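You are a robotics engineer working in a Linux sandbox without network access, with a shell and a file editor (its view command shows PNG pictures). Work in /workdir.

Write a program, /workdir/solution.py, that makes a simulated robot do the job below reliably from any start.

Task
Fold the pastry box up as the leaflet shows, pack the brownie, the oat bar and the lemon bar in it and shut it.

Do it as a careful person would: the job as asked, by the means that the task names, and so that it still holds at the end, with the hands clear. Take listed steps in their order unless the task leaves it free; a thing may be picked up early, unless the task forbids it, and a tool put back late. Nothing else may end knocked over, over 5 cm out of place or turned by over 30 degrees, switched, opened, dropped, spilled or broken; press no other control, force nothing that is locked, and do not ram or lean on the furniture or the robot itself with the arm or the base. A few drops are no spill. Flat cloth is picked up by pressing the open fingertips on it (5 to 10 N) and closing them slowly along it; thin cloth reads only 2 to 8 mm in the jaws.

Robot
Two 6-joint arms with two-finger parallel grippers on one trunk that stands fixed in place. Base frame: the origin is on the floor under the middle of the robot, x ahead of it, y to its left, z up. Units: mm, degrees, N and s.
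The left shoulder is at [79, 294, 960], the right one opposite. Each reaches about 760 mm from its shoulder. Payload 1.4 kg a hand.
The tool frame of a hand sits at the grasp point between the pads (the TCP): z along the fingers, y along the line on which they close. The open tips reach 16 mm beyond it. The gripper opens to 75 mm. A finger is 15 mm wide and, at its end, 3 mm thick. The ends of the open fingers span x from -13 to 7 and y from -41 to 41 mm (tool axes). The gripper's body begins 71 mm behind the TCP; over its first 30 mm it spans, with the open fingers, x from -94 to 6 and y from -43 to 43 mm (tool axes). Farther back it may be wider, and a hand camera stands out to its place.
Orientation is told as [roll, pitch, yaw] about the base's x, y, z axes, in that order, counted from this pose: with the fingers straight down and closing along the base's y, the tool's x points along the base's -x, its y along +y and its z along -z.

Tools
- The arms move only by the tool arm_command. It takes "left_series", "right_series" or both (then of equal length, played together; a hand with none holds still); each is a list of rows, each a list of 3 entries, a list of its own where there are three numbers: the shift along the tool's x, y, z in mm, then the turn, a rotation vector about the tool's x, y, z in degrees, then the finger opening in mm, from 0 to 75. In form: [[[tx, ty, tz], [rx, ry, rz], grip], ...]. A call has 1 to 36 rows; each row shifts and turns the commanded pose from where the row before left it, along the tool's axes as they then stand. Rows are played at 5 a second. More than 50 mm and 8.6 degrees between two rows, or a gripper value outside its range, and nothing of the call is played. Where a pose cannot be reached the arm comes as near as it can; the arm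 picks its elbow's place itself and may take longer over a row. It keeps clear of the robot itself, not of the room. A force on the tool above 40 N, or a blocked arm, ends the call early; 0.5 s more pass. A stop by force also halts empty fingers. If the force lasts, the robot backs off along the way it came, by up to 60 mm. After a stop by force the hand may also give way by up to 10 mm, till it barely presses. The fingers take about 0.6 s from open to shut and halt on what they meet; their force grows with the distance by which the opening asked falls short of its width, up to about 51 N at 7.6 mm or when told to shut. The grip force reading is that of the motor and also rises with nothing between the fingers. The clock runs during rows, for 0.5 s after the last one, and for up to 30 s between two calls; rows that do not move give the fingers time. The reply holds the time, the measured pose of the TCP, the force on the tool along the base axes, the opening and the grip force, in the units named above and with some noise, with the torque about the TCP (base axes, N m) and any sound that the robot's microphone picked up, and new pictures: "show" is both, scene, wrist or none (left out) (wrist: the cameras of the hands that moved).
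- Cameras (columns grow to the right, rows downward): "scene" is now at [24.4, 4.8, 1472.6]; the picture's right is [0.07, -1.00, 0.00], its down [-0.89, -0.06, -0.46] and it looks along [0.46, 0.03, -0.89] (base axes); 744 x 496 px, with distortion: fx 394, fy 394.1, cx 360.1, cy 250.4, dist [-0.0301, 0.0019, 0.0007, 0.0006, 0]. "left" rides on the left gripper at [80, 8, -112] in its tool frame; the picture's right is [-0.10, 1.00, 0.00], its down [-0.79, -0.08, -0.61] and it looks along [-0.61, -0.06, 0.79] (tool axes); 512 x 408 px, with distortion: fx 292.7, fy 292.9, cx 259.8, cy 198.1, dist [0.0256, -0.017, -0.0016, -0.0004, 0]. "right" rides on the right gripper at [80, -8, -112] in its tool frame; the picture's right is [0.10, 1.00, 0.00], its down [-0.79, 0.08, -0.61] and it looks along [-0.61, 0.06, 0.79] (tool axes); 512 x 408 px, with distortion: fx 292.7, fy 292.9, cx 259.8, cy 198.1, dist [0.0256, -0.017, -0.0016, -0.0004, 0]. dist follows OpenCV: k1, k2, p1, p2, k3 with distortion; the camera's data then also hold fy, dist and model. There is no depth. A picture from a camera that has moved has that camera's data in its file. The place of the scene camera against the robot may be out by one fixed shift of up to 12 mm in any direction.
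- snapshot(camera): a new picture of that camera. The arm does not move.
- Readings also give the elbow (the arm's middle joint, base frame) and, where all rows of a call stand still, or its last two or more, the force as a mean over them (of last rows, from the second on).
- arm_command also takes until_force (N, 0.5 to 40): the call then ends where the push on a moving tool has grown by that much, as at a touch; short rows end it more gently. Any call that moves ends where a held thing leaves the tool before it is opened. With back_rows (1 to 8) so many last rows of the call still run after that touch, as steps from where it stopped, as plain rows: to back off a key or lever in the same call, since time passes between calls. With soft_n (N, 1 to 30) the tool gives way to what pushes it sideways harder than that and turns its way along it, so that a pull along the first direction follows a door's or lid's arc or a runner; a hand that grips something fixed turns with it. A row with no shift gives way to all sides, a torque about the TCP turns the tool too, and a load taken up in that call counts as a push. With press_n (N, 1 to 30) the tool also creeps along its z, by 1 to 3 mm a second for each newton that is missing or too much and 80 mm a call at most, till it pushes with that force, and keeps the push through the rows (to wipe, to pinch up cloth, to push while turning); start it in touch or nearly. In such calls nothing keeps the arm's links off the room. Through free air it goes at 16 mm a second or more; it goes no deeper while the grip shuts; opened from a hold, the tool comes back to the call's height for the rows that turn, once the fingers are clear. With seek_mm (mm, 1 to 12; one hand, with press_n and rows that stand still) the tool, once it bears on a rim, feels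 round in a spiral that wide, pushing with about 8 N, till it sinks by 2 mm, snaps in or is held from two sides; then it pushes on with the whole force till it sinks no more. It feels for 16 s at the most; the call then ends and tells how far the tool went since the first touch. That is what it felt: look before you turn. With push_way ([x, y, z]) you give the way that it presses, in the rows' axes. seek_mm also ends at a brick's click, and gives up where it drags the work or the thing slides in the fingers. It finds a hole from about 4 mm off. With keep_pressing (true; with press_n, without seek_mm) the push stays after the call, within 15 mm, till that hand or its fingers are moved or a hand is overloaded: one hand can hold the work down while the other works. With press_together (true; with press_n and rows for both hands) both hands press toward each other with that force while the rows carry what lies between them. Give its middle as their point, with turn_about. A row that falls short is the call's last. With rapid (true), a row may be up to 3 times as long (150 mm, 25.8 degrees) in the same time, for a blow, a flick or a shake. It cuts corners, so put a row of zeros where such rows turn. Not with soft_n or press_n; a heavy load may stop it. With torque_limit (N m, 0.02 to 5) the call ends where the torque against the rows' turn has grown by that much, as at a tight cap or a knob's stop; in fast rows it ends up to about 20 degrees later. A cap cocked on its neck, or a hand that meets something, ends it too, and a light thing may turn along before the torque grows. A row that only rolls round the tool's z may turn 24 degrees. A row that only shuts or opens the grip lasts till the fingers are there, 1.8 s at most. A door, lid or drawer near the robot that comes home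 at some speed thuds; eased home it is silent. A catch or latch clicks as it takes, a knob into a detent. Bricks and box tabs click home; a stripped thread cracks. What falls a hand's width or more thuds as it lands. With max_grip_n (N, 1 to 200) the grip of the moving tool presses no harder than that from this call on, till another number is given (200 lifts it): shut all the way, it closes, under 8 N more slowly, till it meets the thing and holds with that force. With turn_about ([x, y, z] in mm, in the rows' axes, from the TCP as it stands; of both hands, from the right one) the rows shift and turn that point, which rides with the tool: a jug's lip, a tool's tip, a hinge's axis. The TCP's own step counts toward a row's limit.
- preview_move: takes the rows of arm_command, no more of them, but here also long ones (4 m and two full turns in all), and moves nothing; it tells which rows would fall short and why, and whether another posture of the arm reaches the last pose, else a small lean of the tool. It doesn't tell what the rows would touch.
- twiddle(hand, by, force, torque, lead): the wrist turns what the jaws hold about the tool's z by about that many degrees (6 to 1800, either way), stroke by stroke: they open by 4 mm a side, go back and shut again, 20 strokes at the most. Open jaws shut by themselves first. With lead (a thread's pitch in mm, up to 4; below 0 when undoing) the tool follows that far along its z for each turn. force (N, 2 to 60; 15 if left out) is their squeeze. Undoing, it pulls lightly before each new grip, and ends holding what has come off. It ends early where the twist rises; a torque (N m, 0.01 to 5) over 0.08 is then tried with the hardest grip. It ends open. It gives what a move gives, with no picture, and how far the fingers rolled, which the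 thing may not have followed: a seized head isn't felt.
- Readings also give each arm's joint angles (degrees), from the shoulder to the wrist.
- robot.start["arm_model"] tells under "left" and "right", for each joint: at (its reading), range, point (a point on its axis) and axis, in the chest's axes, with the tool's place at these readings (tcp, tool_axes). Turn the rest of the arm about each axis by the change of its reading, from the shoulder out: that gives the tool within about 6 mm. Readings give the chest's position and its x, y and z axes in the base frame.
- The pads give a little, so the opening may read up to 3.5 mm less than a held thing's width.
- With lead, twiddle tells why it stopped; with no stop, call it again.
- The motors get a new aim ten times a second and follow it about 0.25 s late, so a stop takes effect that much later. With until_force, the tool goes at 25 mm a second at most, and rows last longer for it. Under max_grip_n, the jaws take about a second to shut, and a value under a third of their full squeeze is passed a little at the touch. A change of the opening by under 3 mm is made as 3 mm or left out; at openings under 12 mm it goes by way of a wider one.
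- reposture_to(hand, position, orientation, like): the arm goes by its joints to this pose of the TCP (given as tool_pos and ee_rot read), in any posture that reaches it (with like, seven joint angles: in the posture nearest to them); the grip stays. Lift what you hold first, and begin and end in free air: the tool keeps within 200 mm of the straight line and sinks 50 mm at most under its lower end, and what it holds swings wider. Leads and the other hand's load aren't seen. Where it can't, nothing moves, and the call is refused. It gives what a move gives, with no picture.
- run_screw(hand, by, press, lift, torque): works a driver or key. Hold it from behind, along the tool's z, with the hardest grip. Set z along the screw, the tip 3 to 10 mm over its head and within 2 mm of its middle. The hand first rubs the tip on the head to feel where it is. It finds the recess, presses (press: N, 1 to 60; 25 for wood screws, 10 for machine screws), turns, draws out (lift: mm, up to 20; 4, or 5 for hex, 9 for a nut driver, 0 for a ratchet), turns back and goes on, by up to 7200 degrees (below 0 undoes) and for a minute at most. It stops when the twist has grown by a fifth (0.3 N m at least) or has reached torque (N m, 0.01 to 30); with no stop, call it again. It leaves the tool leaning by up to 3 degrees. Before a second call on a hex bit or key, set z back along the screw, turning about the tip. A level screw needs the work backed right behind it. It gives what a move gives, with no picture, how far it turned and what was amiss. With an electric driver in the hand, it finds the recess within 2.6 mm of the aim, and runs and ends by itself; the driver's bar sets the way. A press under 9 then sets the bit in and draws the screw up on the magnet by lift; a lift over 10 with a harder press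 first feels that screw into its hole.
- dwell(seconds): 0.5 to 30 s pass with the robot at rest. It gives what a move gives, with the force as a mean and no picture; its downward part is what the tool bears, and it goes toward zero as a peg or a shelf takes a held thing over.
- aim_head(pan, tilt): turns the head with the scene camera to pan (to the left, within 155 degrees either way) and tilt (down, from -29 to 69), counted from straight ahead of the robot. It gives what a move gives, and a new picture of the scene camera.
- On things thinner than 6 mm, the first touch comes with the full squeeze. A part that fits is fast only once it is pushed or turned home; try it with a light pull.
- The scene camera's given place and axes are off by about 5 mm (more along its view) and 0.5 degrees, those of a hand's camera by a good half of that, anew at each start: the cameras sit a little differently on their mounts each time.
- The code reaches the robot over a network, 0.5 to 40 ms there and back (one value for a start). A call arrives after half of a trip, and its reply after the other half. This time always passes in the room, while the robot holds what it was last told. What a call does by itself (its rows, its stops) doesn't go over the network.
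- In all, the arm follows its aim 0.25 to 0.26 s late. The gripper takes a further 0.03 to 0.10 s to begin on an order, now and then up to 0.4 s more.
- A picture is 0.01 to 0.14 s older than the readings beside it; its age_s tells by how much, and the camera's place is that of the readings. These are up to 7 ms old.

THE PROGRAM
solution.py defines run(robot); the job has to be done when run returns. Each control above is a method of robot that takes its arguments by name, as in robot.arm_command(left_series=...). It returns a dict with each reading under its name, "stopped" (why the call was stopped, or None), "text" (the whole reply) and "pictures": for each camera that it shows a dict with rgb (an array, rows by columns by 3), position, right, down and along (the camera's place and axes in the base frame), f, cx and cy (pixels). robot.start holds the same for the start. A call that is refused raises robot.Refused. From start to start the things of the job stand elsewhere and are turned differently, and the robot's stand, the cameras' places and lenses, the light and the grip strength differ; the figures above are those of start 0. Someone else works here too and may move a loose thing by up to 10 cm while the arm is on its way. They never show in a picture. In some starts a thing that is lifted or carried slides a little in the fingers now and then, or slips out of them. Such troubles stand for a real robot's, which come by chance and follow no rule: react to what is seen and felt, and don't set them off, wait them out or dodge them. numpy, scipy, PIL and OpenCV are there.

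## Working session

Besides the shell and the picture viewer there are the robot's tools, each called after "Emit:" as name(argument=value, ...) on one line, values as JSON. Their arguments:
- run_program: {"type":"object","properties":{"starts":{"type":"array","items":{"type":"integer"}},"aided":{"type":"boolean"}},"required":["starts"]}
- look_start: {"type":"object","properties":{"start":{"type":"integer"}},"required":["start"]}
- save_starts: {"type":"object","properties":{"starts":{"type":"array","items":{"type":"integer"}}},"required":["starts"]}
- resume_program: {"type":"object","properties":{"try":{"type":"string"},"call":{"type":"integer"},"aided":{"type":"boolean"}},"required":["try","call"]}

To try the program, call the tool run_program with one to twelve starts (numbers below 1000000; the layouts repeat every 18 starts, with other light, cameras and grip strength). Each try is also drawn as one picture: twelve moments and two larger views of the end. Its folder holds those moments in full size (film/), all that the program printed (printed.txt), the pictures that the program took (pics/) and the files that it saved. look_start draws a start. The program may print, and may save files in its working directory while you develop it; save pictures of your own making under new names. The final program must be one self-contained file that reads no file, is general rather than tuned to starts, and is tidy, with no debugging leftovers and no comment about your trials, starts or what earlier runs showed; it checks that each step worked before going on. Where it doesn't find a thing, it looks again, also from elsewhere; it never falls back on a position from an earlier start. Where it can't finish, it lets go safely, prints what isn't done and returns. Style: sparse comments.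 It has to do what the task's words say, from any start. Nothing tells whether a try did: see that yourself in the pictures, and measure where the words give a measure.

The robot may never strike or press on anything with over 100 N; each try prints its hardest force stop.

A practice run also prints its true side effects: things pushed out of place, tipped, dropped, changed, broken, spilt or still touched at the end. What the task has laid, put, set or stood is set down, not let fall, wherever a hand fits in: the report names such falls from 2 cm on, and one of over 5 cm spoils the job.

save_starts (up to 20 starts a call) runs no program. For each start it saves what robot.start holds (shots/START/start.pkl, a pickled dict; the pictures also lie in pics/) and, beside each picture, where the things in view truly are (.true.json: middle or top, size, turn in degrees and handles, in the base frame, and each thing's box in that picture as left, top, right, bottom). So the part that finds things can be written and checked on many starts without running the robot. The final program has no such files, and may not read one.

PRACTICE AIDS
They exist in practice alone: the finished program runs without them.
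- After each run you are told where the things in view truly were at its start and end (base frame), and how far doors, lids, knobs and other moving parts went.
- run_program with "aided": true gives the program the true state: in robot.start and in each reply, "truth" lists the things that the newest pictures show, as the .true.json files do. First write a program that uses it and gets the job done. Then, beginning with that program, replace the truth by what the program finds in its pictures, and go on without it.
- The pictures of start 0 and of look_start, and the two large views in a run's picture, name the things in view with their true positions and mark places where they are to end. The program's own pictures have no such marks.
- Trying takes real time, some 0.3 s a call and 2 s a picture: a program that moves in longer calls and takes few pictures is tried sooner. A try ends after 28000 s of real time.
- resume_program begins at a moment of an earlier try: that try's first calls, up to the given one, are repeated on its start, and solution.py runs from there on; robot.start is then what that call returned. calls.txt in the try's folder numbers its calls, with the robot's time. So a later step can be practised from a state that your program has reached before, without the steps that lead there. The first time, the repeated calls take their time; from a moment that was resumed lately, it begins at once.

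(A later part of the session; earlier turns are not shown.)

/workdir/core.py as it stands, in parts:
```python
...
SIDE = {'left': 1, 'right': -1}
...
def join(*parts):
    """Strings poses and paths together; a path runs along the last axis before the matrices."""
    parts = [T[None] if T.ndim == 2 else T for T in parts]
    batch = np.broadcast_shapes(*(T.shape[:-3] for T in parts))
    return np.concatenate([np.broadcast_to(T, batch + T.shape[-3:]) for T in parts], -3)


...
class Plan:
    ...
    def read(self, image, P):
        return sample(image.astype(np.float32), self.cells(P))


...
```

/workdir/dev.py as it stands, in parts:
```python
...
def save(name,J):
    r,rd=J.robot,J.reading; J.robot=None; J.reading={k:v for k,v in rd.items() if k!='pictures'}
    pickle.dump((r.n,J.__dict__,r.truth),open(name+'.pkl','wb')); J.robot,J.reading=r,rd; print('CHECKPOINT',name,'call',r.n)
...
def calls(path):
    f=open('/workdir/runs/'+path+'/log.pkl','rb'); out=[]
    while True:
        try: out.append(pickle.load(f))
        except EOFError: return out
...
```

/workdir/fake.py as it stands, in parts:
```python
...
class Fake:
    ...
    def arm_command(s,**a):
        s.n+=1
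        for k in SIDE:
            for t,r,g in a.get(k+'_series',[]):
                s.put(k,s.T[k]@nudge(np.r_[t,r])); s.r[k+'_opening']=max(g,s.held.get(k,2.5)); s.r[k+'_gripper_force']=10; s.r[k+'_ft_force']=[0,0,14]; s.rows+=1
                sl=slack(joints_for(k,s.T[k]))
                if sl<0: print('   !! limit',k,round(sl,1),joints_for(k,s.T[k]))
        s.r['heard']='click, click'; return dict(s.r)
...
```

```bash
cd /workdir; cat > t3.py <<'E'
from dev import *
import glob,re
for run in sorted(glob.glob('runs/11[01]_start*')):
    name=run.split('/')[1]
    txt=open(run+'/full.txt').read()
    C={c[0]:c for c in calls(name)}
    out=[]
    cur=None
    for l in txt.split('\n'):
        m=re.match(r'\[(\d+)\] carry (brownie|oat bar|lemon bar) (left|right).*\] (\S+)$',l)
        if m: cur=(m[2],m[3],m[4],re.findall(r'\[([^\]]*)\]',l)[-1])
        m=re.match(r'\[(\d+)\] gripped',l)
        if m and cur and cur[0]!='oat bar':
            n=int(m[1]); s=cur[1]
            k=n
            while C[k][2].get('max_grip_n') is None or C[k-1][1]=='reposture_to' or (C[k-1][2].get('max_grip_n') or 200)<100: k-=1
            seq=[]
            for j in range(k,n+3):
                c=C[j]
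                if s+'_opening' in c[3]: seq.append('%s%.1f/%.1f%s'%('R' if c[1]=='reposture_to' else '',c[3][s+'_opening'],c[3][s+'_gripper_force'],'!' if c[3].get('stopped') else ''))
            print(name,n,cur[0][:5],s[0],'p',cur[2],'ask %.1f'%C[k][2][s+'_series'][0][2],' '.join(seq))
E
python3 t3.py
```

```text
110_start199 66 lemon l p 55.0 ask 39.6 37.5/6.3! R37.5/6.8 40.0/1.2 35.4/4.5! R35.6/5.1
110_start199 69 lemon l p 55.0 ask 39.6 37.5/6.3! R37.5/6.8 40.0/1.2 35.4/4.5! R35.6/5.1 35.6/4.8 35.6/4.8 35.3/3.9
110_start199 82 lemon r p 0.0 ask 39.6 39.3/1.3 36.3/1.4! R36.7/0.0
110_start199 85 lemon r p 0.0 ask 39.6 39.3/1.3 36.3/1.4! R36.7/0.0 36.5/0.6 32.3/6.1! R32.3/5.6
110_start199 88 lemon r p 0.0 ask 39.6 39.3/1.3 36.3/1.4! R36.7/0.0 36.5/0.6 32.3/6.1! R32.3/5.6 32.3/5.5 32.3/5.8 32.3/6.0
110_start199 101 lemon l p 12.0 ask 39.6 38.6/0.0 35.0/2.4 33.2/0.1!
110_start199 102 lemon l p 12.0 ask 39.6 38.6/0.0 35.0/2.4 33.2/0.1! R33.5/1.9
110_start199 105 lemon l p 12.0 ask 39.6 38.6/0.0 35.0/2.4 33.2/0.1! R33.5/1.9 33.5/1.6 33.5/1.9 33.5/2.0
110_start201 201 brown r p 33.0 ask 48.4 48.5/3.6 48.5/3.1 48.5/3.5
110_start201 618 lemon r p 33.0 ask 39.6 39.9/4.1 39.9/3.9 39.9/3.5
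110_start201 871 brown r p 24.0 ask 48.4 49.2/2.8 49.2/3.1 49.2/3.2
110_start201 897 lemon r p 33.0 ask 39.6 40.3/3.0 40.3/3.7 40.3/3.7
110_start203 60 lemon l p 44.0 ask 64.6 63.2/3.0! R63.2/2.5 63.2/2.8 63.2/3.3 63.2/2.4
110_start203 453 brown l p 41.0 ask 48.4 48.5/3.3! R48.6/3.5 48.5/3.7 48.5/3.8! R48.5/3.1
110_start203 475 brown r p 41.0 ask 48.4 48.3/0.5! R48.7/1.8 48.7/1.2 45.3/3.7! R45.3/3.7
110_start203 478 brown r p 41.0 ask 48.4 48.3/0.5! R48.7/1.8 48.7/1.2 45.3/3.7! R45.3/3.7 45.3/3.5 45.3/3.8 45.3/3.7
110_start203 490 lemon r p 41.0 ask 39.6 39.8/3.0! R39.9/3.6 39.9/3.6 39.9/3.7 39.9/3.7
110_start203 875 brown r p 33.0 ask 48.4 47.9/2.2! R47.9/2.0 47.9/2.6 47.9/1.6 47.9/1.7
110_start203 890 lemon r p 33.0 ask 39.6 40.7/1.1! R40.1/3.0 40.1/3.5 40.1/3.3 40.1/3.8
110_start203 900 lemon r p 33.0 ask 39.6 40.1/3.8 40.1/3.0 40.1/3.3
110_start204 206 lemon r p 0.0 ask 39.6 40.3/3.6 40.3/3.6 40.3/4.1
110_start204 231 brown l p 33.0 ask 48.4 48.2/3.4! R48.2/2.6 48.2/3.4 48.2/3.9 48.2/4.1
110_start204 583 lemon l p 50.0 ask 39.6 40.6/3.7 40.6/3.6 40.6/3.1
110_start204 610 brown l p 33.0 ask 48.4 46.5/5.5! R48.2/7.7 48.7/3.3 48.7/2.9 48.7/3.1
110_start206 409 brown r p 41.0 ask 48.4 48.4/3.6! R48.4/3.5 48.4/3.0 48.4/3.9 48.4/2.9
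110_start206 758 lemon l p 12.0 ask 39.6 40.0/3.4! R40.0/3.4 40.0/3.8 40.0/3.2 40.0/3.8
110_start206 774 brown l p 41.0 ask 48.4 48.4/3.6! R48.4/3.1 48.4/3.1 48.4/3.3 48.4/2.8
110_start207 61 lemon l p 50.0 ask 64.6 64.4/1.9! R64.4/2.3 64.4/2.1 63.3/2.2 63.3/2.9
110_start207 62 lemon l p 50.0 ask 64.6 64.4/1.9! R64.4/2.3 64.4/2.1 63.3/2.2 63.3/2.9 63.3/2.2
110_start207 63 lemon l p 50.0 ask 64.6 64.4/1.9! R64.4/2.3 64.4/2.1 63.3/2.2 63.3/2.9 63.3/2.2 63.3/2.9
110_start207 157 lemon l p 33.0 ask 39.6 39.2/3.2! R39.2/3.7 39.2/4.3 39.2/3.8 39.2/3.6
110_start207 418 brown r p 33.0 ask 48.4 49.6/3.3 49.6/3.1 49.6/3.3
110_start207 432 lemon l p 33.0 ask 39.6 39.2/4.3! R39.2/4.0 39.2/4.1 39.2/3.5 39.2/4.1
110_start208 153 brown r p 0.0 ask 48.4 46.6/5.4! R46.6/5.5 46.6/6.2 46.6/5.7 46.6/5.2
110_start208 703 brown r p 0.0 ask 48.4 47.9/0.0! R48.3/1.4 48.3/1.5 43.5/6.2! R44.2/5.9
110_start208 706 brown r p 0.0 ask 48.4 47.9/0.0! R48.3/1.4 48.3/1.5 43.5/6.2! R44.2/5.9 43.9/4.9 43.9/5.1 43.9/4.9
110_start208 721 lemon r p 44.0 ask 39.6 37.7/5.7! R37.7/6.2 37.7/6.5 37.7/6.5 37.7/5.7
110_start208 734 lemon r p 24.0 ask 39.6 39.4/3.8! R39.4/4.1 39.4/3.8 39.4/3.5 39.4/4.0
110_start209 72 lemon l p 55.0 ask 64.6 63.5/2.6! R63.5/3.4 63.5/2.7 63.5/2.6 63.5/2.8
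110_start209 396 brown l p 41.0 ask 48.4 48.8/3.1 48.8/3.2 48.8/3.6
110_start209 440 lemon l p 41.0 ask 39.6 38.8/5.7! R38.8/5.5 38.8/6.3 38.8/5.4 38.8/5.3
110_start209 795 lemon l p 12.0 ask 39.6 40.3/3.5 40.3/4.3 40.3/3.8
110_start209 823 brown l p 33.0 ask 48.4 46.2/5.4! R49.2/4.0 49.0/3.7! R48.8/3.4 48.8/3.5 48.8/3.3 48.8/2.9
110_start210 60 lemon l p 55.0 ask 39.6 38.1/4.1! R38.1/4.3 38.1/3.8 38.1/4.2 38.1/4.8
110_start210 149 lemon r p 24.0 ask 39.6 39.8/3.7! R39.8/3.3 39.8/3.6 39.8/3.6 39.8/3.1
110_start210 726 lemon r p 24.0 ask 39.6 39.2/3.3! R39.2/4.3 39.2/3.8 39.2/3.7 39.2/4.0
110_start210 741 brown r p 55.0 ask 48.4 49.0/5.1! R49.0/3.2 49.0/3.4 49.0/3.9 49.0/3.6
110_start210 754 brown r p 12.0 ask 48.4 48.2/3.8! R48.2/4.3 48.2/3.6 48.2/4.0 48.2/4.1
110_start212 361 brown l p 24.0 ask 48.4 47.6/5.0! R47.6/5.4 47.6/4.6 47.6/4.7 47.6/4.7
110_start212 372 lemon l p 41.0 ask 39.6 39.8/3.6 39.8/3.1 39.8/3.2
110_start212 752 lemon l p 0.0 ask 39.6 40.2/2.8 40.2/3.2 40.2/3.4
110_start212 766 brown l p 12.0 ask 48.4 49.1/3.3 49.1/3.4 49.1/3.5
110_start214 59 lemon r p 50.0 ask 39.6 40.6/3.4 39.6/0.0! R39.6/0.0
110_start214 74 lemon r p 50.0 ask 39.6 39.4/2.0 36.0/5.7 36.0/5.2
110_start214 75 lemon r p 50.0 ask 39.6 39.4/2.0 36.0/5.7 36.0/5.2 36.0/6.3
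110_start214 230 brown l p 33.0 ask 48.4 49.7/2.6! R48.0/0.1! 48.2/1.8 44.9/4.3 44.9/4.6
110_start214 231 brown l p 33.0 ask 48.4 49.7/2.6! R48.0/0.1! 48.2/1.8 44.9/4.3 44.9/4.6 44.9/4.0
110_start214 850 brown l p 0.0 ask 48.4 46.1/6.9! R46.3/5.5 48.5/1.4 44.4/4.2! R44.4/4.5
110_start214 853 brown l p 0.0 ask 48.4 46.1/6.9! R46.3/5.5 48.5/1.4 44.4/4.2! R44.4/4.5 44.4/4.9 44.4/4.8 44.4/4.6
110_start214 866 lemon r p 33.0 ask 39.6 39.1/2.1 36.7/1.6 32.6/6.7!
110_start214 867 lemon r p 33.0 ask 39.6 39.1/2.1 36.7/1.6 32.6/6.7! R32.6/6.8
110_start214 870 lemon r p 33.0 ask 39.6 39.1/2.1 36.7/1.6 32.6/6.7! R32.6/6.8 32.6/6.6 32.6/6.7 32.6/6.6
110_start215 330 brown l p 50.0 ask 48.4 46.6/5.4! R46.4/6.1 46.6/6.3 46.6/5.4 46.6/5.7
110_start215 767 brown l p 24.0 ask 48.4 48.6/2.7! R48.4/1.4 48.6/2.8 48.4/1.7! R48.4/2.4
110_start215 783 brown r p 33.0 ask 48.4 47.5/4.7! R47.5/4.5 47.5/4.2 47.5/4.8 47.5/4.3
110_start215 796 lemon r p 41.0 ask 39.6 40.3/2.7 40.0/3.2 40.0/2.6
111_start306 61 lemon r p 50.0 ask 39.6 38.8/5.1! R38.8/4.9 38.8/5.4 38.8/5.3 38.8/5.1
111_start306 217 lemon r p 50.0 ask 39.6 40.1/3.2 40.1/3.8 40.1/3.5
111_start306 894 lemon r p 24.0 ask 39.6 40.3/3.6 40.3/3.4 40.3/3.5
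111_start306 914 lemon r p 24.0 ask 39.6 38.5/2.6! R38.5/3.2 38.5/3.4 38.5/2.5 38.5/3.1
111_start306 929 brown r p 41.0 ask 48.4 46.5/5.1! R46.1/5.2 48.7/2.5 48.7/2.3 48.7/3.1
111_start307 184 lemon l p 50.0 ask 39.6 40.3/0.7! R40.3/11.6 38.1/2.4! R38.1/2.3 38.1/1.9 38.1/1.3 38.1/1.5
111_start307 759 brown r p 33.0 ask 48.4 47.5/4.4! R47.5/4.5 47.5/4.3 47.5/3.9 47.5/4.4
111_start307 773 lemon l p 24.0 ask 39.6 39.4/1.3 39.4/1.6 39.4/1.0
111_start308 130 lemon l p 33.0 ask 39.6 40.0/4.0 40.0/3.2 40.0/3.7
111_start308 536 brown l p 41.0 ask 48.4 49.6/3.7 49.6/4.1 49.6/3.5
111_start308 549 lemon l p 41.0 ask 39.6 40.0/4.4 40.0/3.6 40.0/3.5
111_start308 614 brown l p 33.0 ask 48.4 49.4/3.6 49.4/3.9 49.4/4.3
111_start308 633 brown l p 41.0 ask 48.4 49.6/3.5 49.6/3.2 49.6/3.7
111_start310 72 lemon l p 50.0 ask 64.6 62.9/2.4! R62.9/3.3 62.9/3.4 62.9/3.0 62.9/3.3
111_start310 210 lemon l p 33.0 ask 39.6 39.2/4.5! R39.2/4.7 39.2/4.2 39.2/5.1 39.2/4.7
111_start310 463 brown r p 33.0 ask 48.4 48.6/4.4! R48.6/4.4 48.6/4.7 48.6/4.8 48.6/4.5
111_start310 822 lemon l p 0.0 ask 39.6 40.0/3.2 40.0/3.7 40.0/4.1
111_start310 835 brown r p 33.0 ask 48.4 48.3/5.0 48.3/5.4 48.1/4.5
111_start312 191 lemon r p 0.0 ask 39.6 39.7/5.8! R39.7/5.2 39.7/5.2 39.7/5.5 39.7/5.9
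111_start312 217 brown l p 33.0 ask 48.4 48.0/3.3! R48.0/3.8 48.0/3.4 48.0/3.5 48.0/3.1
111_start312 463 lemon l p 44.0 ask 39.6 40.9/3.7 40.9/4.6 40.9/3.7
111_start312 490 brown l p 33.0 ask 48.4 48.4/3.3! R48.4/3.5 48.0/3.6 48.4/3.7 48.4/3.0
111_start312 869 brown l p 12.0 ask 48.4 49.0/0.1! R49.3/0.7 46.8/4.9 46.8/4.7 46.8/4.6
111_start312 883 lemon l p 12.0 ask 39.6 40.3/3.5 40.3/3.4 40.3/3.5
111_start313 59 lemon r p 50.0 ask 39.6 40.3/2.3! R40.3/2.4 40.3/2.6 40.3/3.4 40.3/2.7
111_start313 707 brown r p 0.0 ask 48.4 49.0/3.3! R49.0/3.1 49.0/3.0 49.0/3.2 49.0/3.0
111_start313 718 lemon r p 0.0 ask 39.6 40.1/3.3 40.1/3.6 40.1/3.3
111_start315 59 lemon l p 50.0 ask 64.6 63.2/0.1 63.2/0.1
111_start315 80 lemon l p 50.0 ask 64.6 64.2/1.9! R64.2/2.0 64.2/1.7 64.2/2.5 64.2/2.0
111_start315 172 lemon l p 33.0 ask 39.6 39.3/3.6! R39.5/3.9 39.5/4.2 39.5/3.9 39.5/4.1
111_start315 450 brown r p 33.0 ask 48.4 49.7/3.4 49.7/3.4 49.7/3.0
111_start315 462 lemon l p 33.0 ask 39.6 40.0/2.9 40.0/3.1 40.0/3.1
111_start315 883 brown r p 33.0 ask 48.4 47.6/5.3! R47.6/5.4 47.6/5.6 47.6/5.2 47.6/5.9
111_start316 154 brown r p 0.0 ask 48.4 49.5/3.5 49.5/3.7 49.5/3.9
111_start316 684 brown r p 0.0 ask 48.4 48.8/4.0 48.8/4.6 48.8/4.2
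111_start316 697 lemon r p 44.0 ask 39.6 40.3/3.6 40.3/3.2 40.3/3.0
111_start316 709 lemon r p 12.0 ask 39.6 40.3/3.8 40.3/2.9 40.3/3.5
111_start319 61 lemon r p 44.0 ask 39.6 39.3/0.0 39.3/0.1
111_start319 90 brown r p 55.0 ask 48.4 48.5/4.9 48.5/4.5 48.5/5.3
111_start319 234 lemon r p 44.0 ask 39.6 39.6/4.1! R39.6/4.5 39.6/3.9 39.6/4.2 39.6/4.2
111_start319 425 lemon r p 24.0 ask 39.6 40.3/4.0 40.3/4.0 40.3/4.0
111_start319 440 brown l p 50.0 ask 48.4 48.5/4.6! R48.5/4.9 48.5/4.9 48.5/4.6 48.5/4.4
111_start319 875 brown l p 12.0 ask 48.4 49.5/4.0 49.5/4.0 49.5/3.9
111_start319 907 lemon r p 33.0 ask 39.6 39.9/0.1! R38.0/6.1 39.9/0.4 39.9/0.4
111_start319 924 lemon r p 33.0 ask 39.6 39.3/1.0 39.3/1.1
111_start322 60 lemon r p 50.0 ask 39.6 38.4/5.0! R38.6/4.8 38.4/4.5 38.4/5.0 38.4/5.3
111_start322 193 brown l p 33.0 ask 48.4 48.7/4.5! R48.7/3.6 48.7/3.5 48.7/3.1 48.7/3.2
111_start322 822 brown l p 12.0 ask 48.4 48.2/3.5! R48.2/3.7 48.2/3.9 48.2/3.7 48.2/4.2
111_start322 835 lemon r p 33.0 ask 39.6 40.0/3.6 40.0/2.9 40.0/3.3
111_start330 196 lemon r p 0.0 ask 39.6 38.8/6.8! R38.8/6.8 38.8/6.4 38.8/6.8 38.8/6.3
111_start330 222 brown l p 33.0 ask 48.4 48.5/4.2! R48.5/3.5 48.5/4.0 48.5/3.9 48.5/4.1
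111_start330 484 lemon l p 50.0 ask 39.6 40.3/4.0 40.3/3.9 40.3/4.1
111_start330 509 brown l p 33.0 ask 48.4 49.2/3.0 49.2/3.6 49.2/3.5
111_start330 883 brown l p 0.0 ask 48.4 49.2/3.3 49.2/3.6 49.2/3.5
111_start330 911 lemon l p 12.0 ask 39.6 40.3/3.7 40.3/4.1 40.3/4.2
```

```bash
cd /workdir; cat mont.py; python3 - <<'E'
from PIL import Image
R='runs/111_start319/pics/'
ims=[Image.open(R+f+'.png') for f in ('060_right','064_right','067_right')]
s=Image.open(R+'070_scene.png')
W=Image.new('RGB',(512*3,408+496))
for i,m in enumerate(ims): W.paste(m,(512*i,0))
W.paste(s,(0,408)); W.paste(Image.open(R+'071_scene.png'),(750,408)); W.save('v/a.png')
E
grep -n "" runs/111_start306/full.txt | sed -n 12,24p | cut -c1-150
```

```text
import sys,cv2,numpy as np
# usage: mont.py out cols scale files...   (hand pictures are turned upright with prefix r:)
out,cols,sc=sys.argv[1],int(sys.argv[2]),float(sys.argv[3]); ims=[]
for f in sys.argv[4:]:
    r=f.startswith('r:'); f=f[2:] if r else f
    im=cv2.imread(f)
    if r: im=im[::-1,::-1].copy()
    im=cv2.resize(im,None,fx=sc,fy=sc,interpolation=cv2.INTER_CUBIC if sc>1 else cv2.INTER_AREA)
    cv2.putText(im,f.split('/')[-1][:-4],(4,14),0,0.45,(0,255,255),1); ims.append(im)
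H=max(i.shape[0] for i in ims);W=max(i.shape[1] for i in ims);n=-(-len(ims)//cols)
M=np.zeros((H*n,W*cols,3),np.uint8)
for k,i in enumerate(ims): M[k//cols*H:k//cols*H+i.shape[0],k%cols*W:k%cols*W+i.shape[1]]=i
cv2.imwrite(out,M)
12:[55] cake oat bar (510.2 -111.9 0 y-105.7) 0.8 1.0 true [ 499. -116.] -102.0
13:[55] cake lemon bar (615.2 105.8 0 y63.8) 0.9 1.0 true [603.  98.] 63.0
14:[55] carry lemon bar right (615.2 105.8 0 y63.8) (608.4 104.2 0 y14.7) [-15.4  -1.7   5. ] 50.0
15:[57] close lemon bar (610.5 102.9 0 y63.6) [-4.7 -2.9  0. ] 0.9 1.0 true [603.  98.] 63.0
16:  [59] stopped row 6 (right hand): the held thing left the tool; 
17:[61] gripped 38.8 5.4
18:[65] lowered 38.8
19:[67] Pinch far side left [ 0. -1. 58.] 25.0
20:[81] pinched 27.0 False 49.0
21:[87] observe (344.9 142.2 0 y28.4) 352/353 far side 8>8 (7) err [6.9 4.2 0.4]
22:[87] Pinch far side left [ 0. -1. 58.] 25.0
23:[107] pinched 58.0 True 50.5
24:[115] observe (344.9 142.6 0 y28.2) 346/349 far side 35>35 (36) err [6.9 3.6 0.2]
```

View /workdir/v/a.png

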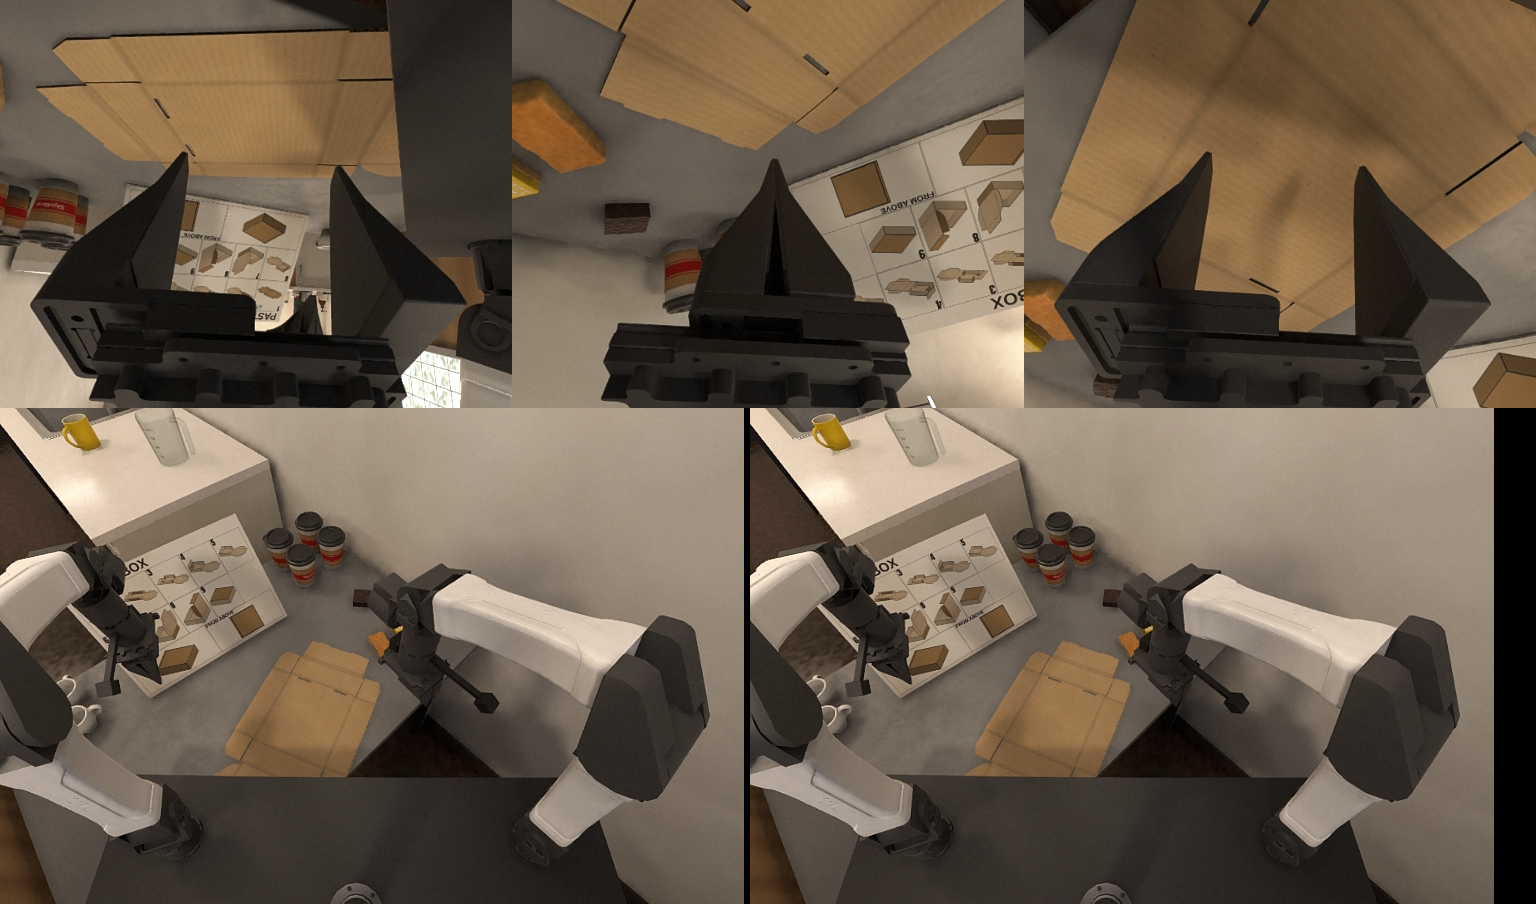

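```bash
cd /workdir; ls runs/111_start319/pics | grep png | sed -n 24,36p | tr '\n' ' '; python3 mont.py v/a.png 3 0.8 runs/111_start319/pics/{074_right,076_right,081_right,083_right,084_scene}.png
```

```text
070_scene.png 071_scene.png 074_right.png 076_right.png 081_right.png 083_right.png 084_scene.png 085_right.png 087_right.png 092_right.png 094_right.png 100_scene.png 101_right.png 
```

View /workdir/v/a.png

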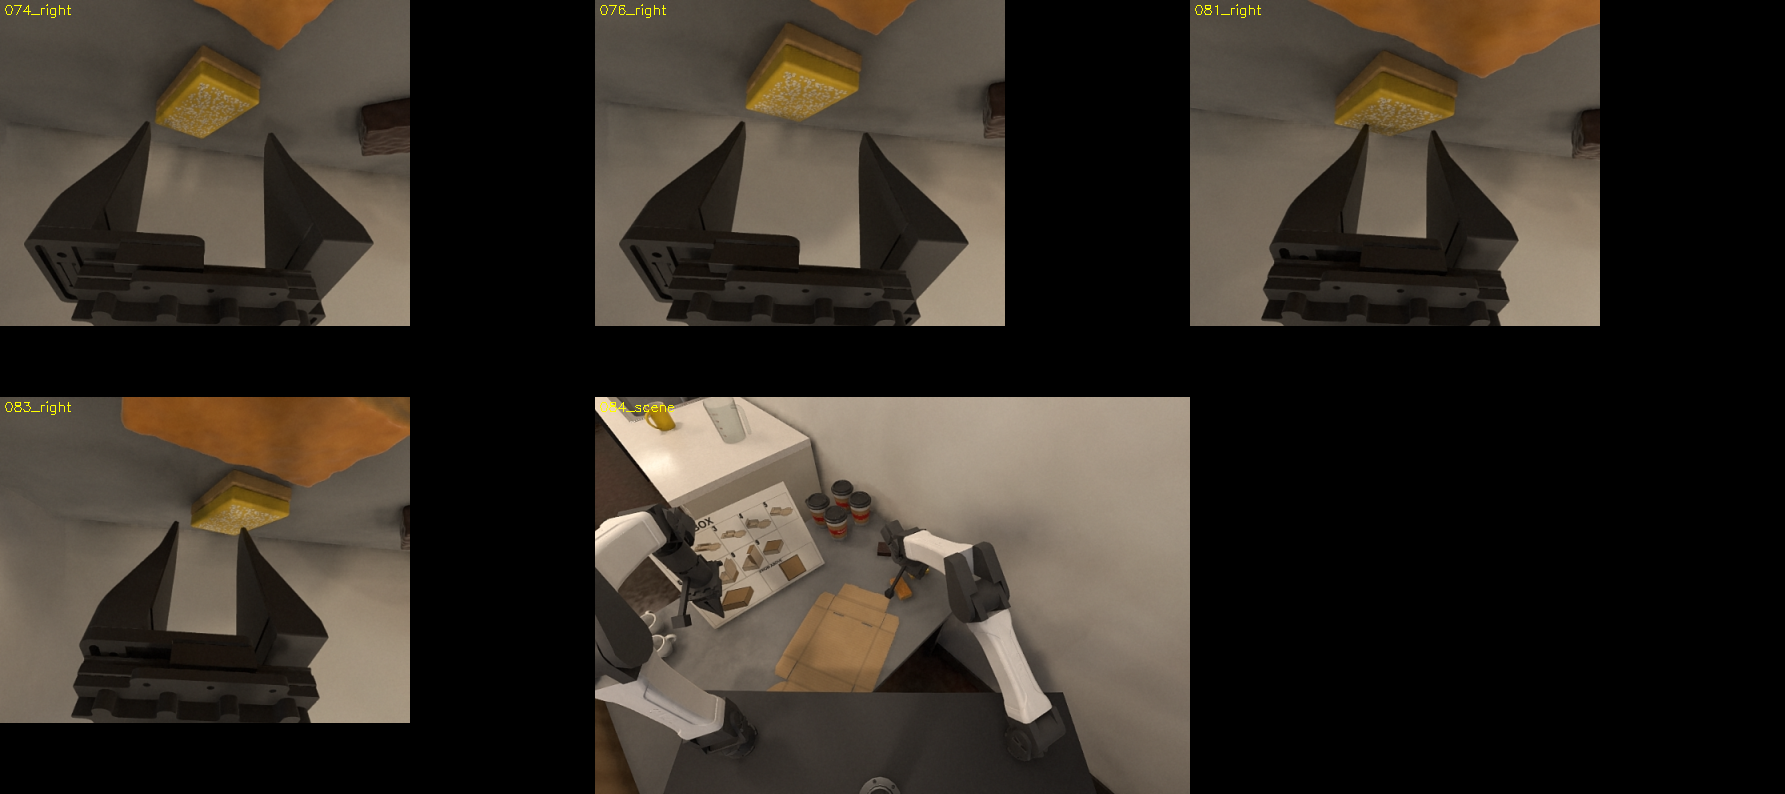

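```bash
cd /workdir; cat > solution.py <<'E'
def run(robot):
    def g(o,n,**k):
        r=robot.arm_command(right_series=[[[0,0,0],[0,0,0],x] for x in (o if isinstance(o,list) else [o]*n)],**k)
        return '%.1f/%.1f%s'%(r['right_opening'],r['right_gripper_force'],'!' if r['stopped'] else '')
    print('two-stage plain')
    for i in range(6):
        print(g(75,4,max_grip_n=200),g(49,4),g(40.2,4),g(40.2,2))
    print('ramp plain')
    for i in range(6):
        print(g(75,4,max_grip_n=200),g([68,61,55,50.5,47,43.6,40.2,40.2,40.2],0),g(40.2,2))
    print('plain')
    for i in range(6):
        print(g(75,4,max_grip_n=200),g(40.2,5),g(40.2,2))
    print('limit 5 then plain')
    for i in range(6):
        print(g(75,4,max_grip_n=200),g(50,8,max_grip_n=5),g(40.2,4,max_grip_n=200),g(40.2,2))
    print('two-stage plain')
    for i in range(3):
        print(g(75,4,max_grip_n=200),g(49,4),g(40.2,4),g(40.2,2))
    robot.aim_head(pan=150,tilt=-25)
E
```

```text
(no output)
```

Emit:
resume_program(try="111_start306", call=58)

```text
start 306: the program ran to its end; ended at 301 s after 97 calls; force stops 0; side effects: bake lemon is still touched; picture: runs/112_start306/film.png
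truly, at the start (base frame, mm): pastry box middle [336.0, 138.0, 741.0], turned 28.0 degrees; brownie middle [632.0, -76.0, 752.0], turned -35.0 degrees; pastry box inside top [336.0, 139.0, 743.0], turned 28.0 degrees; oat bar middle [499.0, -116.0, 751.0], turned -102.0 degrees; lemon bar middle [603.0, 98.0, 750.0], turned 63.0 degrees; pastry box left front ear middle [288.0, -26.0, 741.0], turned to -0.0 degrees (shut 90.0, open 0.0); pastry box inner wall middle [422.0, -27.0, 741.0], turned to -0.0 degrees (shut 90.0, open 0.0); pastry box wall top middle [408.0, 0.0, 741.0], turned to -0.0 degrees (shut 90.0, open 0.0); pastry box left side middle [231.0, 82.0, 741.0], turned to 0.0 degrees (shut 90.0, open 0.0); pastry box back wall middle [279.0, 248.0, 741.0], turned to -0.0 degrees (shut 90.0, open 0.0); pastry box front wall middle [394.0, 27.0, 741.0], turned to -0.0 degrees (shut 90.0, open 0.0); pastry box left back ear middle [174.0, 191.0, 741.0], turned to 0.0 degrees (shut 90.0, open 0.0); pastry box right side middle [442.0, 193.0, 741.0], turned to 0.0 degrees (shut 90.0, open 0.0); pastry box right back ear middle [385.0, 301.0, 741.0], turned to 0.0 degrees (shut 90.0, open 0.0); pastry box lid middle [224.0, 353.0, 741.0], turned to 0.0 degrees (shut 90.0, open 0.0); pastry box right front ear middle [499.0, 84.0, 741.0], turned to -0.0 degrees (shut 90.0, open 0.0)
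truly, at the end (base frame, mm): pastry box middle [336.0, 138.0, 741.0], turned 28.0 degrees; pastry box inside top [336.0, 139.0, 743.0], turned 28.0 degrees; oat bar middle [499.0, -116.0, 751.0], turned -102.0 degrees; lemon bar middle [611.0, 104.0, 750.0], turned 50.0 degrees; pastry box right front ear middle [499.0, 84.0, 741.0], turned to -0.0 degrees (shut 90.0, open 0.0); pastry box right side middle [442.0, 193.0, 741.0], turned to 0.0 degrees (shut 90.0, open 0.0); pastry box wall top middle [408.0, 0.0, 741.0], turned to -0.0 degrees (shut 90.0, open 0.0); pastry box inner wall middle [422.0, -27.0, 741.0], turned to -0.0 degrees (shut 90.0, open 0.0); pastry box front wall middle [394.0, 27.0, 741.0], turned to -0.0 degrees (shut 90.0, open 0.0); takeaway cup middle [788.0, 173.0, 796.0], turned -45.0 degrees; pastry box right lid wing middle [318.0, 407.0, 741.0], turned to 0.0 degrees (shut 90.0, open 0.0); pastry box right back ear middle [385.0, 301.0, 741.0], turned to 0.0 degrees (shut 90.0, open 0.0); pastry box lid middle [224.0, 353.0, 741.0], turned to 0.0 degrees (shut 90.0, open 0.0); pastry box back wall middle [279.0, 248.0, 741.0], turned to -0.0 degrees (shut 90.0, open 0.0); takeaway cup middle [873.0, 88.0, 796.0], turned 35.0 degrees; lid middle [872.0, 90.0, 856.0], turned 35.0 degrees
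truly, parts that move: pastry box left front ear turns from 90 (shut) to 0 (open) degrees: -0 at the start, -0 to -0 on the way, -0 at the end; pastry box inner wall turns from 90 (shut) to 0 (open) degrees: -0 at the start, -0 to -0 on the way, -0 at the end; pastry box wall top turns from 90 (shut) to 0 (open) degrees: -0 at the start, -0 to -0 on the way, -0 at the end; pastry box left side turns from 90 (shut) to 0 (open) degrees: 0 at the start, 0 to 0 on the way, 0 at the end; pastry box back wall turns from 90 (shut) to 0 (open) degrees: -0 at the start, -0 to -0 on the way, -0 at the end; pastry box front wall turns from 90 (shut) to 0 (open) degrees: -0 at the start, -0 to -0 on the way, -0 at the end; pastry box left back ear turns from 90 (shut) to 0 (open) degrees: 0 at the start, 0 to 0 on the way, 0 at the end; pastry box right side turns from 90 (shut) to 0 (open) degrees: 0 at the start, 0 to 0 on the way, 0 at the end
two-stage plain
74.7/0.2 48.8/0.2 39.7/5.4! 39.7/5.4
74.7/0.1 48.7/0.0 39.8/3.5! 39.8/4.0
74.8/0.1 48.8/0.0 40.9/2.2! 40.1/1.0
74.4/0.0 49.4/0.0 39.4/2.6! 39.4/2.6
75.0/0.0 49.0/0.1 39.0/2.9! 38.9/2.6
74.9/0.0 49.0/0.1 39.0/2.2! 39.0/2.5
ramp plain
75.0/0.1 40.3/1.6! 40.3/1.6
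75.0/0.1 40.5/1.6! 40.5/1.3
75.0/0.1 40.5/1.7! 40.5/1.3
75.0/0.0 39.0/3.1! 39.0/2.8
75.0/0.1 40.1/0.4! 40.4/1.9
75.0/0.2 40.3/1.8! 40.1/2.6
plain
75.0/0.1 39.4/2.4! 39.4/2.5
75.0/0.0 40.3/1.3! 40.3/1.5
75.0/0.0 40.3/1.7! 40.3/1.8
75.0/0.1 39.2/2.6! 39.3/2.3
75.0/0.0 40.3/2.2! 40.3/1.6
75.0/0.1 39.3/2.6! 39.3/2.6
limit 5 then plain
75.0/0.1 51.0/0.0 38.9/2.5 38.9/3.0
74.9/0.1 49.9/0.2 38.9/3.2 38.9/2.9
74.9/0.1 49.9/0.1 39.0/3.4 39.0/2.7
75.0/0.1 51.0/0.1 40.3/1.5! 40.3/1.4
75.0/0.0 51.0/0.1 39.4/3.3! 40.4/1.6
75.0/0.0 51.3/0.0 39.2/1.9! 39.2/2.6
two-stage plain
75.0/0.0 49.0/0.2 40.3/1.7! 40.3/1.7
75.0/0.1 49.0/0.1 39.2/2.3! 39.3/2.5
75.0/0.0 49.0/0.0 40.3/1.9! 40.3/2.2
```

```bash
cd /workdir; cat > solution.py <<'E'
def run(robot):
    def g(o,n,**k):
        r=robot.arm_command(right_series=[[[0,0,0],[0,0,0],x] for x in (o if isinstance(o,list) else [o]*n)],**k)
        return '%.1f/%.1f%s'%(r['right_opening'],r['right_gripper_force'],'!' if r['stopped'] else '')
    for f,n in ((2,5),(3,7),(4,5)):
        print('shut',f)
        for i in range(n):
            print(g(60,3,max_grip_n=200),g(0,14,max_grip_n=f),g(0,4),g(0,10))
    robot.aim_head(pan=150,tilt=-25)
E
```

```text
(no output)
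```

Emit:
resume_program(try="111_start306", call=58)

```text
start 306: the program ran to its end; ended at 316 s after 69 calls; force stops 0; side effects: bake lemon is still touched; picture: runs/113_start306/film.png
truly, at the start (base frame, mm): pastry box middle [336.0, 138.0, 741.0], turned 28.0 degrees; brownie middle [632.0, -76.0, 752.0], turned -35.0 degrees; pastry box inside top [336.0, 139.0, 743.0], turned 28.0 degrees; oat bar middle [499.0, -116.0, 751.0], turned -102.0 degrees; lemon bar middle [603.0, 98.0, 750.0], turned 63.0 degrees; pastry box left front ear middle [288.0, -26.0, 741.0], turned to -0.0 degrees (shut 90.0, open 0.0); pastry box inner wall middle [422.0, -27.0, 741.0], turned to -0.0 degrees (shut 90.0, open 0.0); pastry box wall top middle [408.0, 0.0, 741.0], turned to -0.0 degrees (shut 90.0, open 0.0); pastry box left side middle [231.0, 82.0, 741.0], turned to 0.0 degrees (shut 90.0, open 0.0); pastry box back wall middle [279.0, 248.0, 741.0], turned to -0.0 degrees (shut 90.0, open 0.0); pastry box front wall middle [394.0, 27.0, 741.0], turned to -0.0 degrees (shut 90.0, open 0.0); pastry box left back ear middle [174.0, 191.0, 741.0], turned to 0.0 degrees (shut 90.0, open 0.0); pastry box right side middle [442.0, 193.0, 741.0], turned to 0.0 degrees (shut 90.0, open 0.0); pastry box right back ear middle [385.0, 301.0, 741.0], turned to 0.0 degrees (shut 90.0, open 0.0); pastry box lid middle [224.0, 353.0, 741.0], turned to 0.0 degrees (shut 90.0, open 0.0); pastry box right front ear middle [499.0, 84.0, 741.0], turned to -0.0 degrees (shut 90.0, open 0.0)
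truly, at the end (base frame, mm): pastry box middle [336.0, 138.0, 741.0], turned 28.0 degrees; brownie middle [632.0, -76.0, 752.0], turned -35.0 degrees; lemon bar middle [611.0, 97.0, 751.0], turned 49.0 degrees; pastry box right front ear middle [499.0, 84.0, 741.0], turned to -0.0 degrees (shut 90.0, open 0.0); pastry box right side middle [442.0, 193.0, 741.0], turned to 0.0 degrees (shut 90.0, open 0.0); pastry box inner wall middle [422.0, -27.0, 741.0], turned to -0.0 degrees (shut 90.0, open 0.0); pastry box wall top middle [408.0, 0.0, 741.0], turned to -0.0 degrees (shut 90.0, open 0.0); pastry box front wall middle [394.0, 27.0, 741.0], turned to -0.0 degrees (shut 90.0, open 0.0); takeaway cup middle [788.0, 173.0, 796.0], turned -45.0 degrees; lid middle [789.0, 174.0, 856.0], turned -45.0 degrees; pastry box right back ear middle [385.0, 301.0, 741.0], turned to 0.0 degrees (shut 90.0, open 0.0); takeaway cup middle [873.0, 88.0, 796.0], turned 35.0 degrees; lid middle [872.0, 90.0, 856.0], turned 35.0 degrees; takeaway cup middle [863.0, 247.0, 796.0], turned -5.0 degrees; box leaflet middle [572.0, 465.0, 873.0], turned -46.0 degrees; lid middle [863.0, 249.0, 856.0], turned -5.0 degrees
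truly, parts that move: pastry box left front ear turns from 90 (shut) to 0 (open) degrees: -0 at the start, -0 to -0 on the way, -0 at the end; pastry box inner wall turns from 90 (shut) to 0 (open) degrees: -0 at the start, -0 to -0 on the way, -0 at the end; pastry box wall top turns from 90 (shut) to 0 (open) degrees: -0 at the start, -0 to -0 on the way, -0 at the end; pastry box left side turns from 90 (shut) to 0 (open) degrees: 0 at the start, 0 to 0 on the way, 0 at the end; pastry box back wall turns from 90 (shut) to 0 (open) degrees: -0 at the start, -0 to -0 on the way, -0 at the end; pastry box front wall turns from 90 (shut) to 0 (open) degrees: -0 at the start, -0 to -0 on the way, -0 at the end; pastry box left back ear turns from 90 (shut) to 0 (open) degrees: 0 at the start, 0 to 0 on the way, 0 at the end; pastry box right side turns from 90 (shut) to 0 (open) degrees: 0 at the start, 0 to 0 on the way, 0 at the end
shut 2
59.7/0.0 40.8/4.2 40.8/4.2 40.8/3.6
59.8/0.1 40.8/3.7 40.8/3.9 40.8/3.9
59.8/0.0 41.5/3.0 41.5/3.4 41.5/3.1
60.5/0.0 43.2/1.8 43.2/1.8 43.2/2.4
60.2/0.0 41.8/2.9 41.8/2.5 41.8/2.9
shut 3
59.8/0.0 40.8/3.7 40.8/4.7 40.8/4.3
59.8/0.1 41.6/3.4 41.6/3.3 41.6/3.1
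59.6/0.1 40.6/3.4 40.6/3.9 40.6/4.2
59.6/0.1 40.5/3.9 40.5/3.7 40.5/3.9
59.5/0.0 40.5/3.8 40.5/3.7 40.5/3.8
59.5/0.1 42.4/2.0 42.4/2.5 42.4/2.2
60.3/0.0 39.8/4.8 39.8/4.8 39.8/4.2
shut 4
59.8/0.1 41.8/2.7 41.8/3.0 41.7/2.3
59.7/0.0 41.7/3.2 41.7/2.9 41.7/3.0
59.7/0.0 39.3/4.7 39.3/4.7 39.3/4.5
60.3/0.1 39.0/4.7 39.0/4.7 39.0/4.5
60.0/0.1 38.7/5.0 38.7/5.3 38.7/5.3
```

```bash
cd /workdir; cat > t4.py <<'E'
from dev import *
import glob,re
for run in sorted(glob.glob('runs/*/log.pkl')):
    name=run.split('/')[1]
    if name[:3]>='110': continue
    try: C=calls(name)
    except Exception as e: continue
    for i,c in enumerate(C):
        a=c[2]
        if (a.get('max_grip_n') or 200)<20:
            for s in SIDE:
                if s+'_series' in a and a[s+'_series'][-1][2]<20:
                    print(name,c[0],s,a['max_grip_n'],len(a[s+'_series']),a[s+'_series'][-1][2],' '.join('%s%.1f/%.1f%s'%('R' if d[1]=='reposture_to' else '',d[3][s+'_opening'],d[3][s+'_gripper_force'],'!' if d[3].get('stopped') else '') for d in C[i-1:i+7] if s+'_opening' in d[3]))
E
python3 t4.py | head -40
```

```text
083_start15 447 right 12 7 0.0 25.7/0.0 9.2/20.0 9.2/19.9 26.2/0.1 26.2/0.0 26.2/0.2 26.2/0.1
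083_start15 462 right 12 7 0.0 25.7/0.1 9.2/20.1 9.2/20.3 9.2/20.2 26.2/0.2 26.2/0.0 26.2/0.0
083_start15 488 right 12 7 0.0 25.8/0.0 9.2/17.7 9.2/17.2 26.2/0.1 26.2/0.0 26.2/0.2 26.2/0.0
084_start15 571 right 4 12 0.0 75.0/0.0 44.9/5.6 44.9/5.6 44.9/5.8 44.9/6.1 57.0/0.0 57.0/0.1
084_start15 583 right 4 12 0.0 75.0/0.0 48.5/4.3 48.5/4.0 48.5/4.1 48.5/4.0 60.5/0.2 60.5/0.2 44.7/0.1
084_start15 596 right 4 12 0.0 74.6/0.1 38.2/7.0 38.2/6.1 38.2/6.3 38.2/6.5 50.2/0.1 50.2/0.0 31.3/0.1
085_start0 137 right 3 12 0.0 74.9/0.1 42.1/1.7 25.4/0.0! R13.7/0.0 0.0/19.5 0.0/20.0 16.0/0.0 16.0/0.1
085_start0 152 right 3 12 0.0 74.9/0.0 39.4/4.3 39.4/4.5 39.4/3.9 39.4/4.8 51.5/0.1 51.5/0.2 51.5/0.1
085_start0 298 right 3 12 0.0 74.9/0.0 44.9/6.2 44.9/5.4 44.9/6.1 44.9/5.6 56.9/0.1 56.9/0.0 56.9/0.1
085_start3 249 right 3 12 0.0 75.1/0.0 51.0/2.5 51.0/3.1 51.0/2.3 51.0/2.5 62.9/0.1 62.9/0.1 62.9/0.0
088_start4 181 right 3 12 0.0 74.5/0.0 45.2/2.6 45.2/3.6 45.2/3.3 44.9/2.4 44.9/6.3 58.8/0.0 58.8/0.0
088_start4 182 right 4 6 0.0 45.2/2.6 45.2/3.6 45.2/3.3 44.9/2.4 44.9/6.3 58.8/0.0 58.8/0.0 58.8/0.1
088_start9 125 left 3 12 0.0 74.9/0.0 45.0/5.5 45.0/5.9 45.0/6.3 45.0/5.8 59.0/0.0 59.0/0.1 0.0/39.5
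089_start0 171 right 3 12 0.0 74.9/0.0 39.4/4.1 39.4/4.3 39.4/4.0 39.4/3.5 53.4/0.0 53.4/0.0 53.4/0.0
089_start3 181 right 3 12 0.0 74.8/0.0 49.4/2.7 49.4/2.3 45.4/7.0 45.4/7.0 45.4/6.7 61.3/0.2 61.3/0.0
089_start3 182 right 4 6 0.0 49.4/2.7 49.4/2.3 45.4/7.0 45.4/7.0 45.4/6.7 61.3/0.2 61.3/0.0
089_start3 183 right 5 6 0.0 49.4/2.3 45.4/7.0 45.4/7.0 45.4/6.7 61.3/0.2 61.3/0.0 0.0/38.3
089_start3 196 right 3 12 0.0 74.8/0.1 47.0/4.0 47.0/4.8 47.0/4.4 63.2/0.0 63.2/0.0 0.0/38.5
089_start3 209 right 3 12 0.0 74.8/0.1 46.7/4.7 46.7/4.9 46.7/5.1 62.6/0.0 62.6/0.0 0.0/38.2
089_start3 222 right 3 12 0.0 74.8/0.0 46.7/4.8 46.7/4.5
089_start5 175 right 3 12 0.0 74.8/0.0 44.9/5.8 44.9/6.4 44.9/6.1 44.9/6.4 59.0/0.0 59.0/0.1 59.0/0.1
089_start5 233 right 3 12 0.0 75.0/0.1 38.3/6.8 38.3/6.8 38.3/7.2 38.3/6.5 52.4/0.2 52.4/0.1 52.4/0.1
089_start9 125 left 3 12 0.0 74.6/0.2 45.1/2.3 45.1/2.3 45.0/5.0 44.9/5.4 44.9/5.1 44.9/5.4 58.9/0.0
089_start9 126 left 4 6 0.0 45.1/2.3 45.1/2.3 45.0/5.0 44.9/5.4 44.9/5.1 44.9/5.4 58.9/0.0 58.9/0.0
089_start9 127 left 5 6 0.0 45.1/2.3 45.0/5.0 44.9/5.4 44.9/5.1 44.9/5.4 58.9/0.0 58.9/0.0 0.0/41.5
090_start16 204 right 4 2 0.0 R0.0/40.8 0.0/40.4 0.0/40.4 0.0/40.2 0.0/40.3 0.0/40.4 0.0/40.1 0.0/40.4
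090_start23 188 left 4 2 0.0 R0.0/39.8 0.0/39.4 0.0/39.9 0.0/40.5 0.0/39.9 0.0/40.0 0.0/39.8 0.0/39.8
090_start27 622 left 4 1 0.0 R0.0/41.3 0.0/41.5 0.0/41.7 0.0/41.1 0.0/41.6 0.0/41.8 0.0/41.0 0.0/41.2
092_start27 664 right 6 8 0.0 R0.0/40.9 0.0/41.0 0.0/41.3 0.0/41.3 0.0/40.7 0.0/40.7 0.0/41.2 0.0/41.3
094_start33 672 left 6 8 0.0 R0.0/40.0 0.0/39.7 0.0/40.0 0.0/39.8 0.0/40.3 0.0/39.7 0.0/40.4 0.0/40.2
094_start36 61 left 6 6 0.0 R0.0/38.9 0.0/39.3 0.0/39.3 0.0/38.9 0.0/38.9 0.0/39.0 0.0/39.1 0.0/39.3
094_start36 216 right 6 8 0.0 R0.0/38.6 0.0/39.6 0.0/39.6 0.0/39.5 0.0/39.2 0.0/39.6 0.0/39.3 0.0/39.2
094_start36 321 left 6 7 0.0 R0.0/38.3 0.0/38.7 0.0/38.9 0.0/38.5 0.0/38.3 0.0/38.2 0.0/38.2 0.0/38.0
094_start36 885 left 6 7 0.0 R0.0/38.7 0.0/38.3 0.0/38.8 0.0/38.1 0.0/38.3 0.0/38.1 0.0/38.8 0.0/38.4
094_start43 58 left 6 8 0.0 R0.0/39.0 0.0/38.6 0.0/38.6 0.0/38.5 0.0/38.7 0.0/38.9 0.0/38.9 0.0/38.5
094_start43 633 left 6 6 0.0 R0.0/39.5 0.0/39.7 0.0/40.3 0.0/40.0 0.0/39.9 0.0/39.8 0.0/39.8
094_start43 645 left 6 9 0.0 R0.0/40.0 0.0/39.7 0.0/40.1 0.0/40.0 0.0/39.7 0.0/40.2 0.0/40.2
096_start22 61 right 6 8 0.0 R0.0/45.6 0.0/46.8 0.0/46.0 0.0/45.9 0.0/45.9 0.0/46.4 0.0/46.1 0.0/45.8
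096_start31 64 left 6 8 0.0 R0.0/42.1 0.0/42.8 0.0/42.4 0.0/42.6 0.0/42.3 0.0/42.3 0.0/42.3 0.0/42.5
096_start31 88 left 6 6 0.0 R0.0/42.3! 0.0/42.9 0.0/42.2 0.0/42.8 0.0/42.5 0.0/42.8 0.0/41.4 0.0/42.1
```

```bash
cd /workdir; cat > solution.py <<'E'
def run(robot):
    def g(o,n,**k):
        r=robot.arm_command(right_series=[[[0,0,0],[0,0,0],x] for x in (o if isinstance(o,list) else [o]*n)],**k)
        return '%.1f/%.1f%s'%(r['right_opening'],r['right_gripper_force'],'!' if r['stopped'] else '')
    for f,o,n in ((2,75,30),(1,58,15),(2,52,30),(2.5,58,25)):
        print('shut',f,o,' '.join((g(o,2),g(0,3,max_grip_n=f))[1] for i in range(n)))
    robot.aim_head(pan=150,tilt=-25)
E
```

```text
(no output)
```

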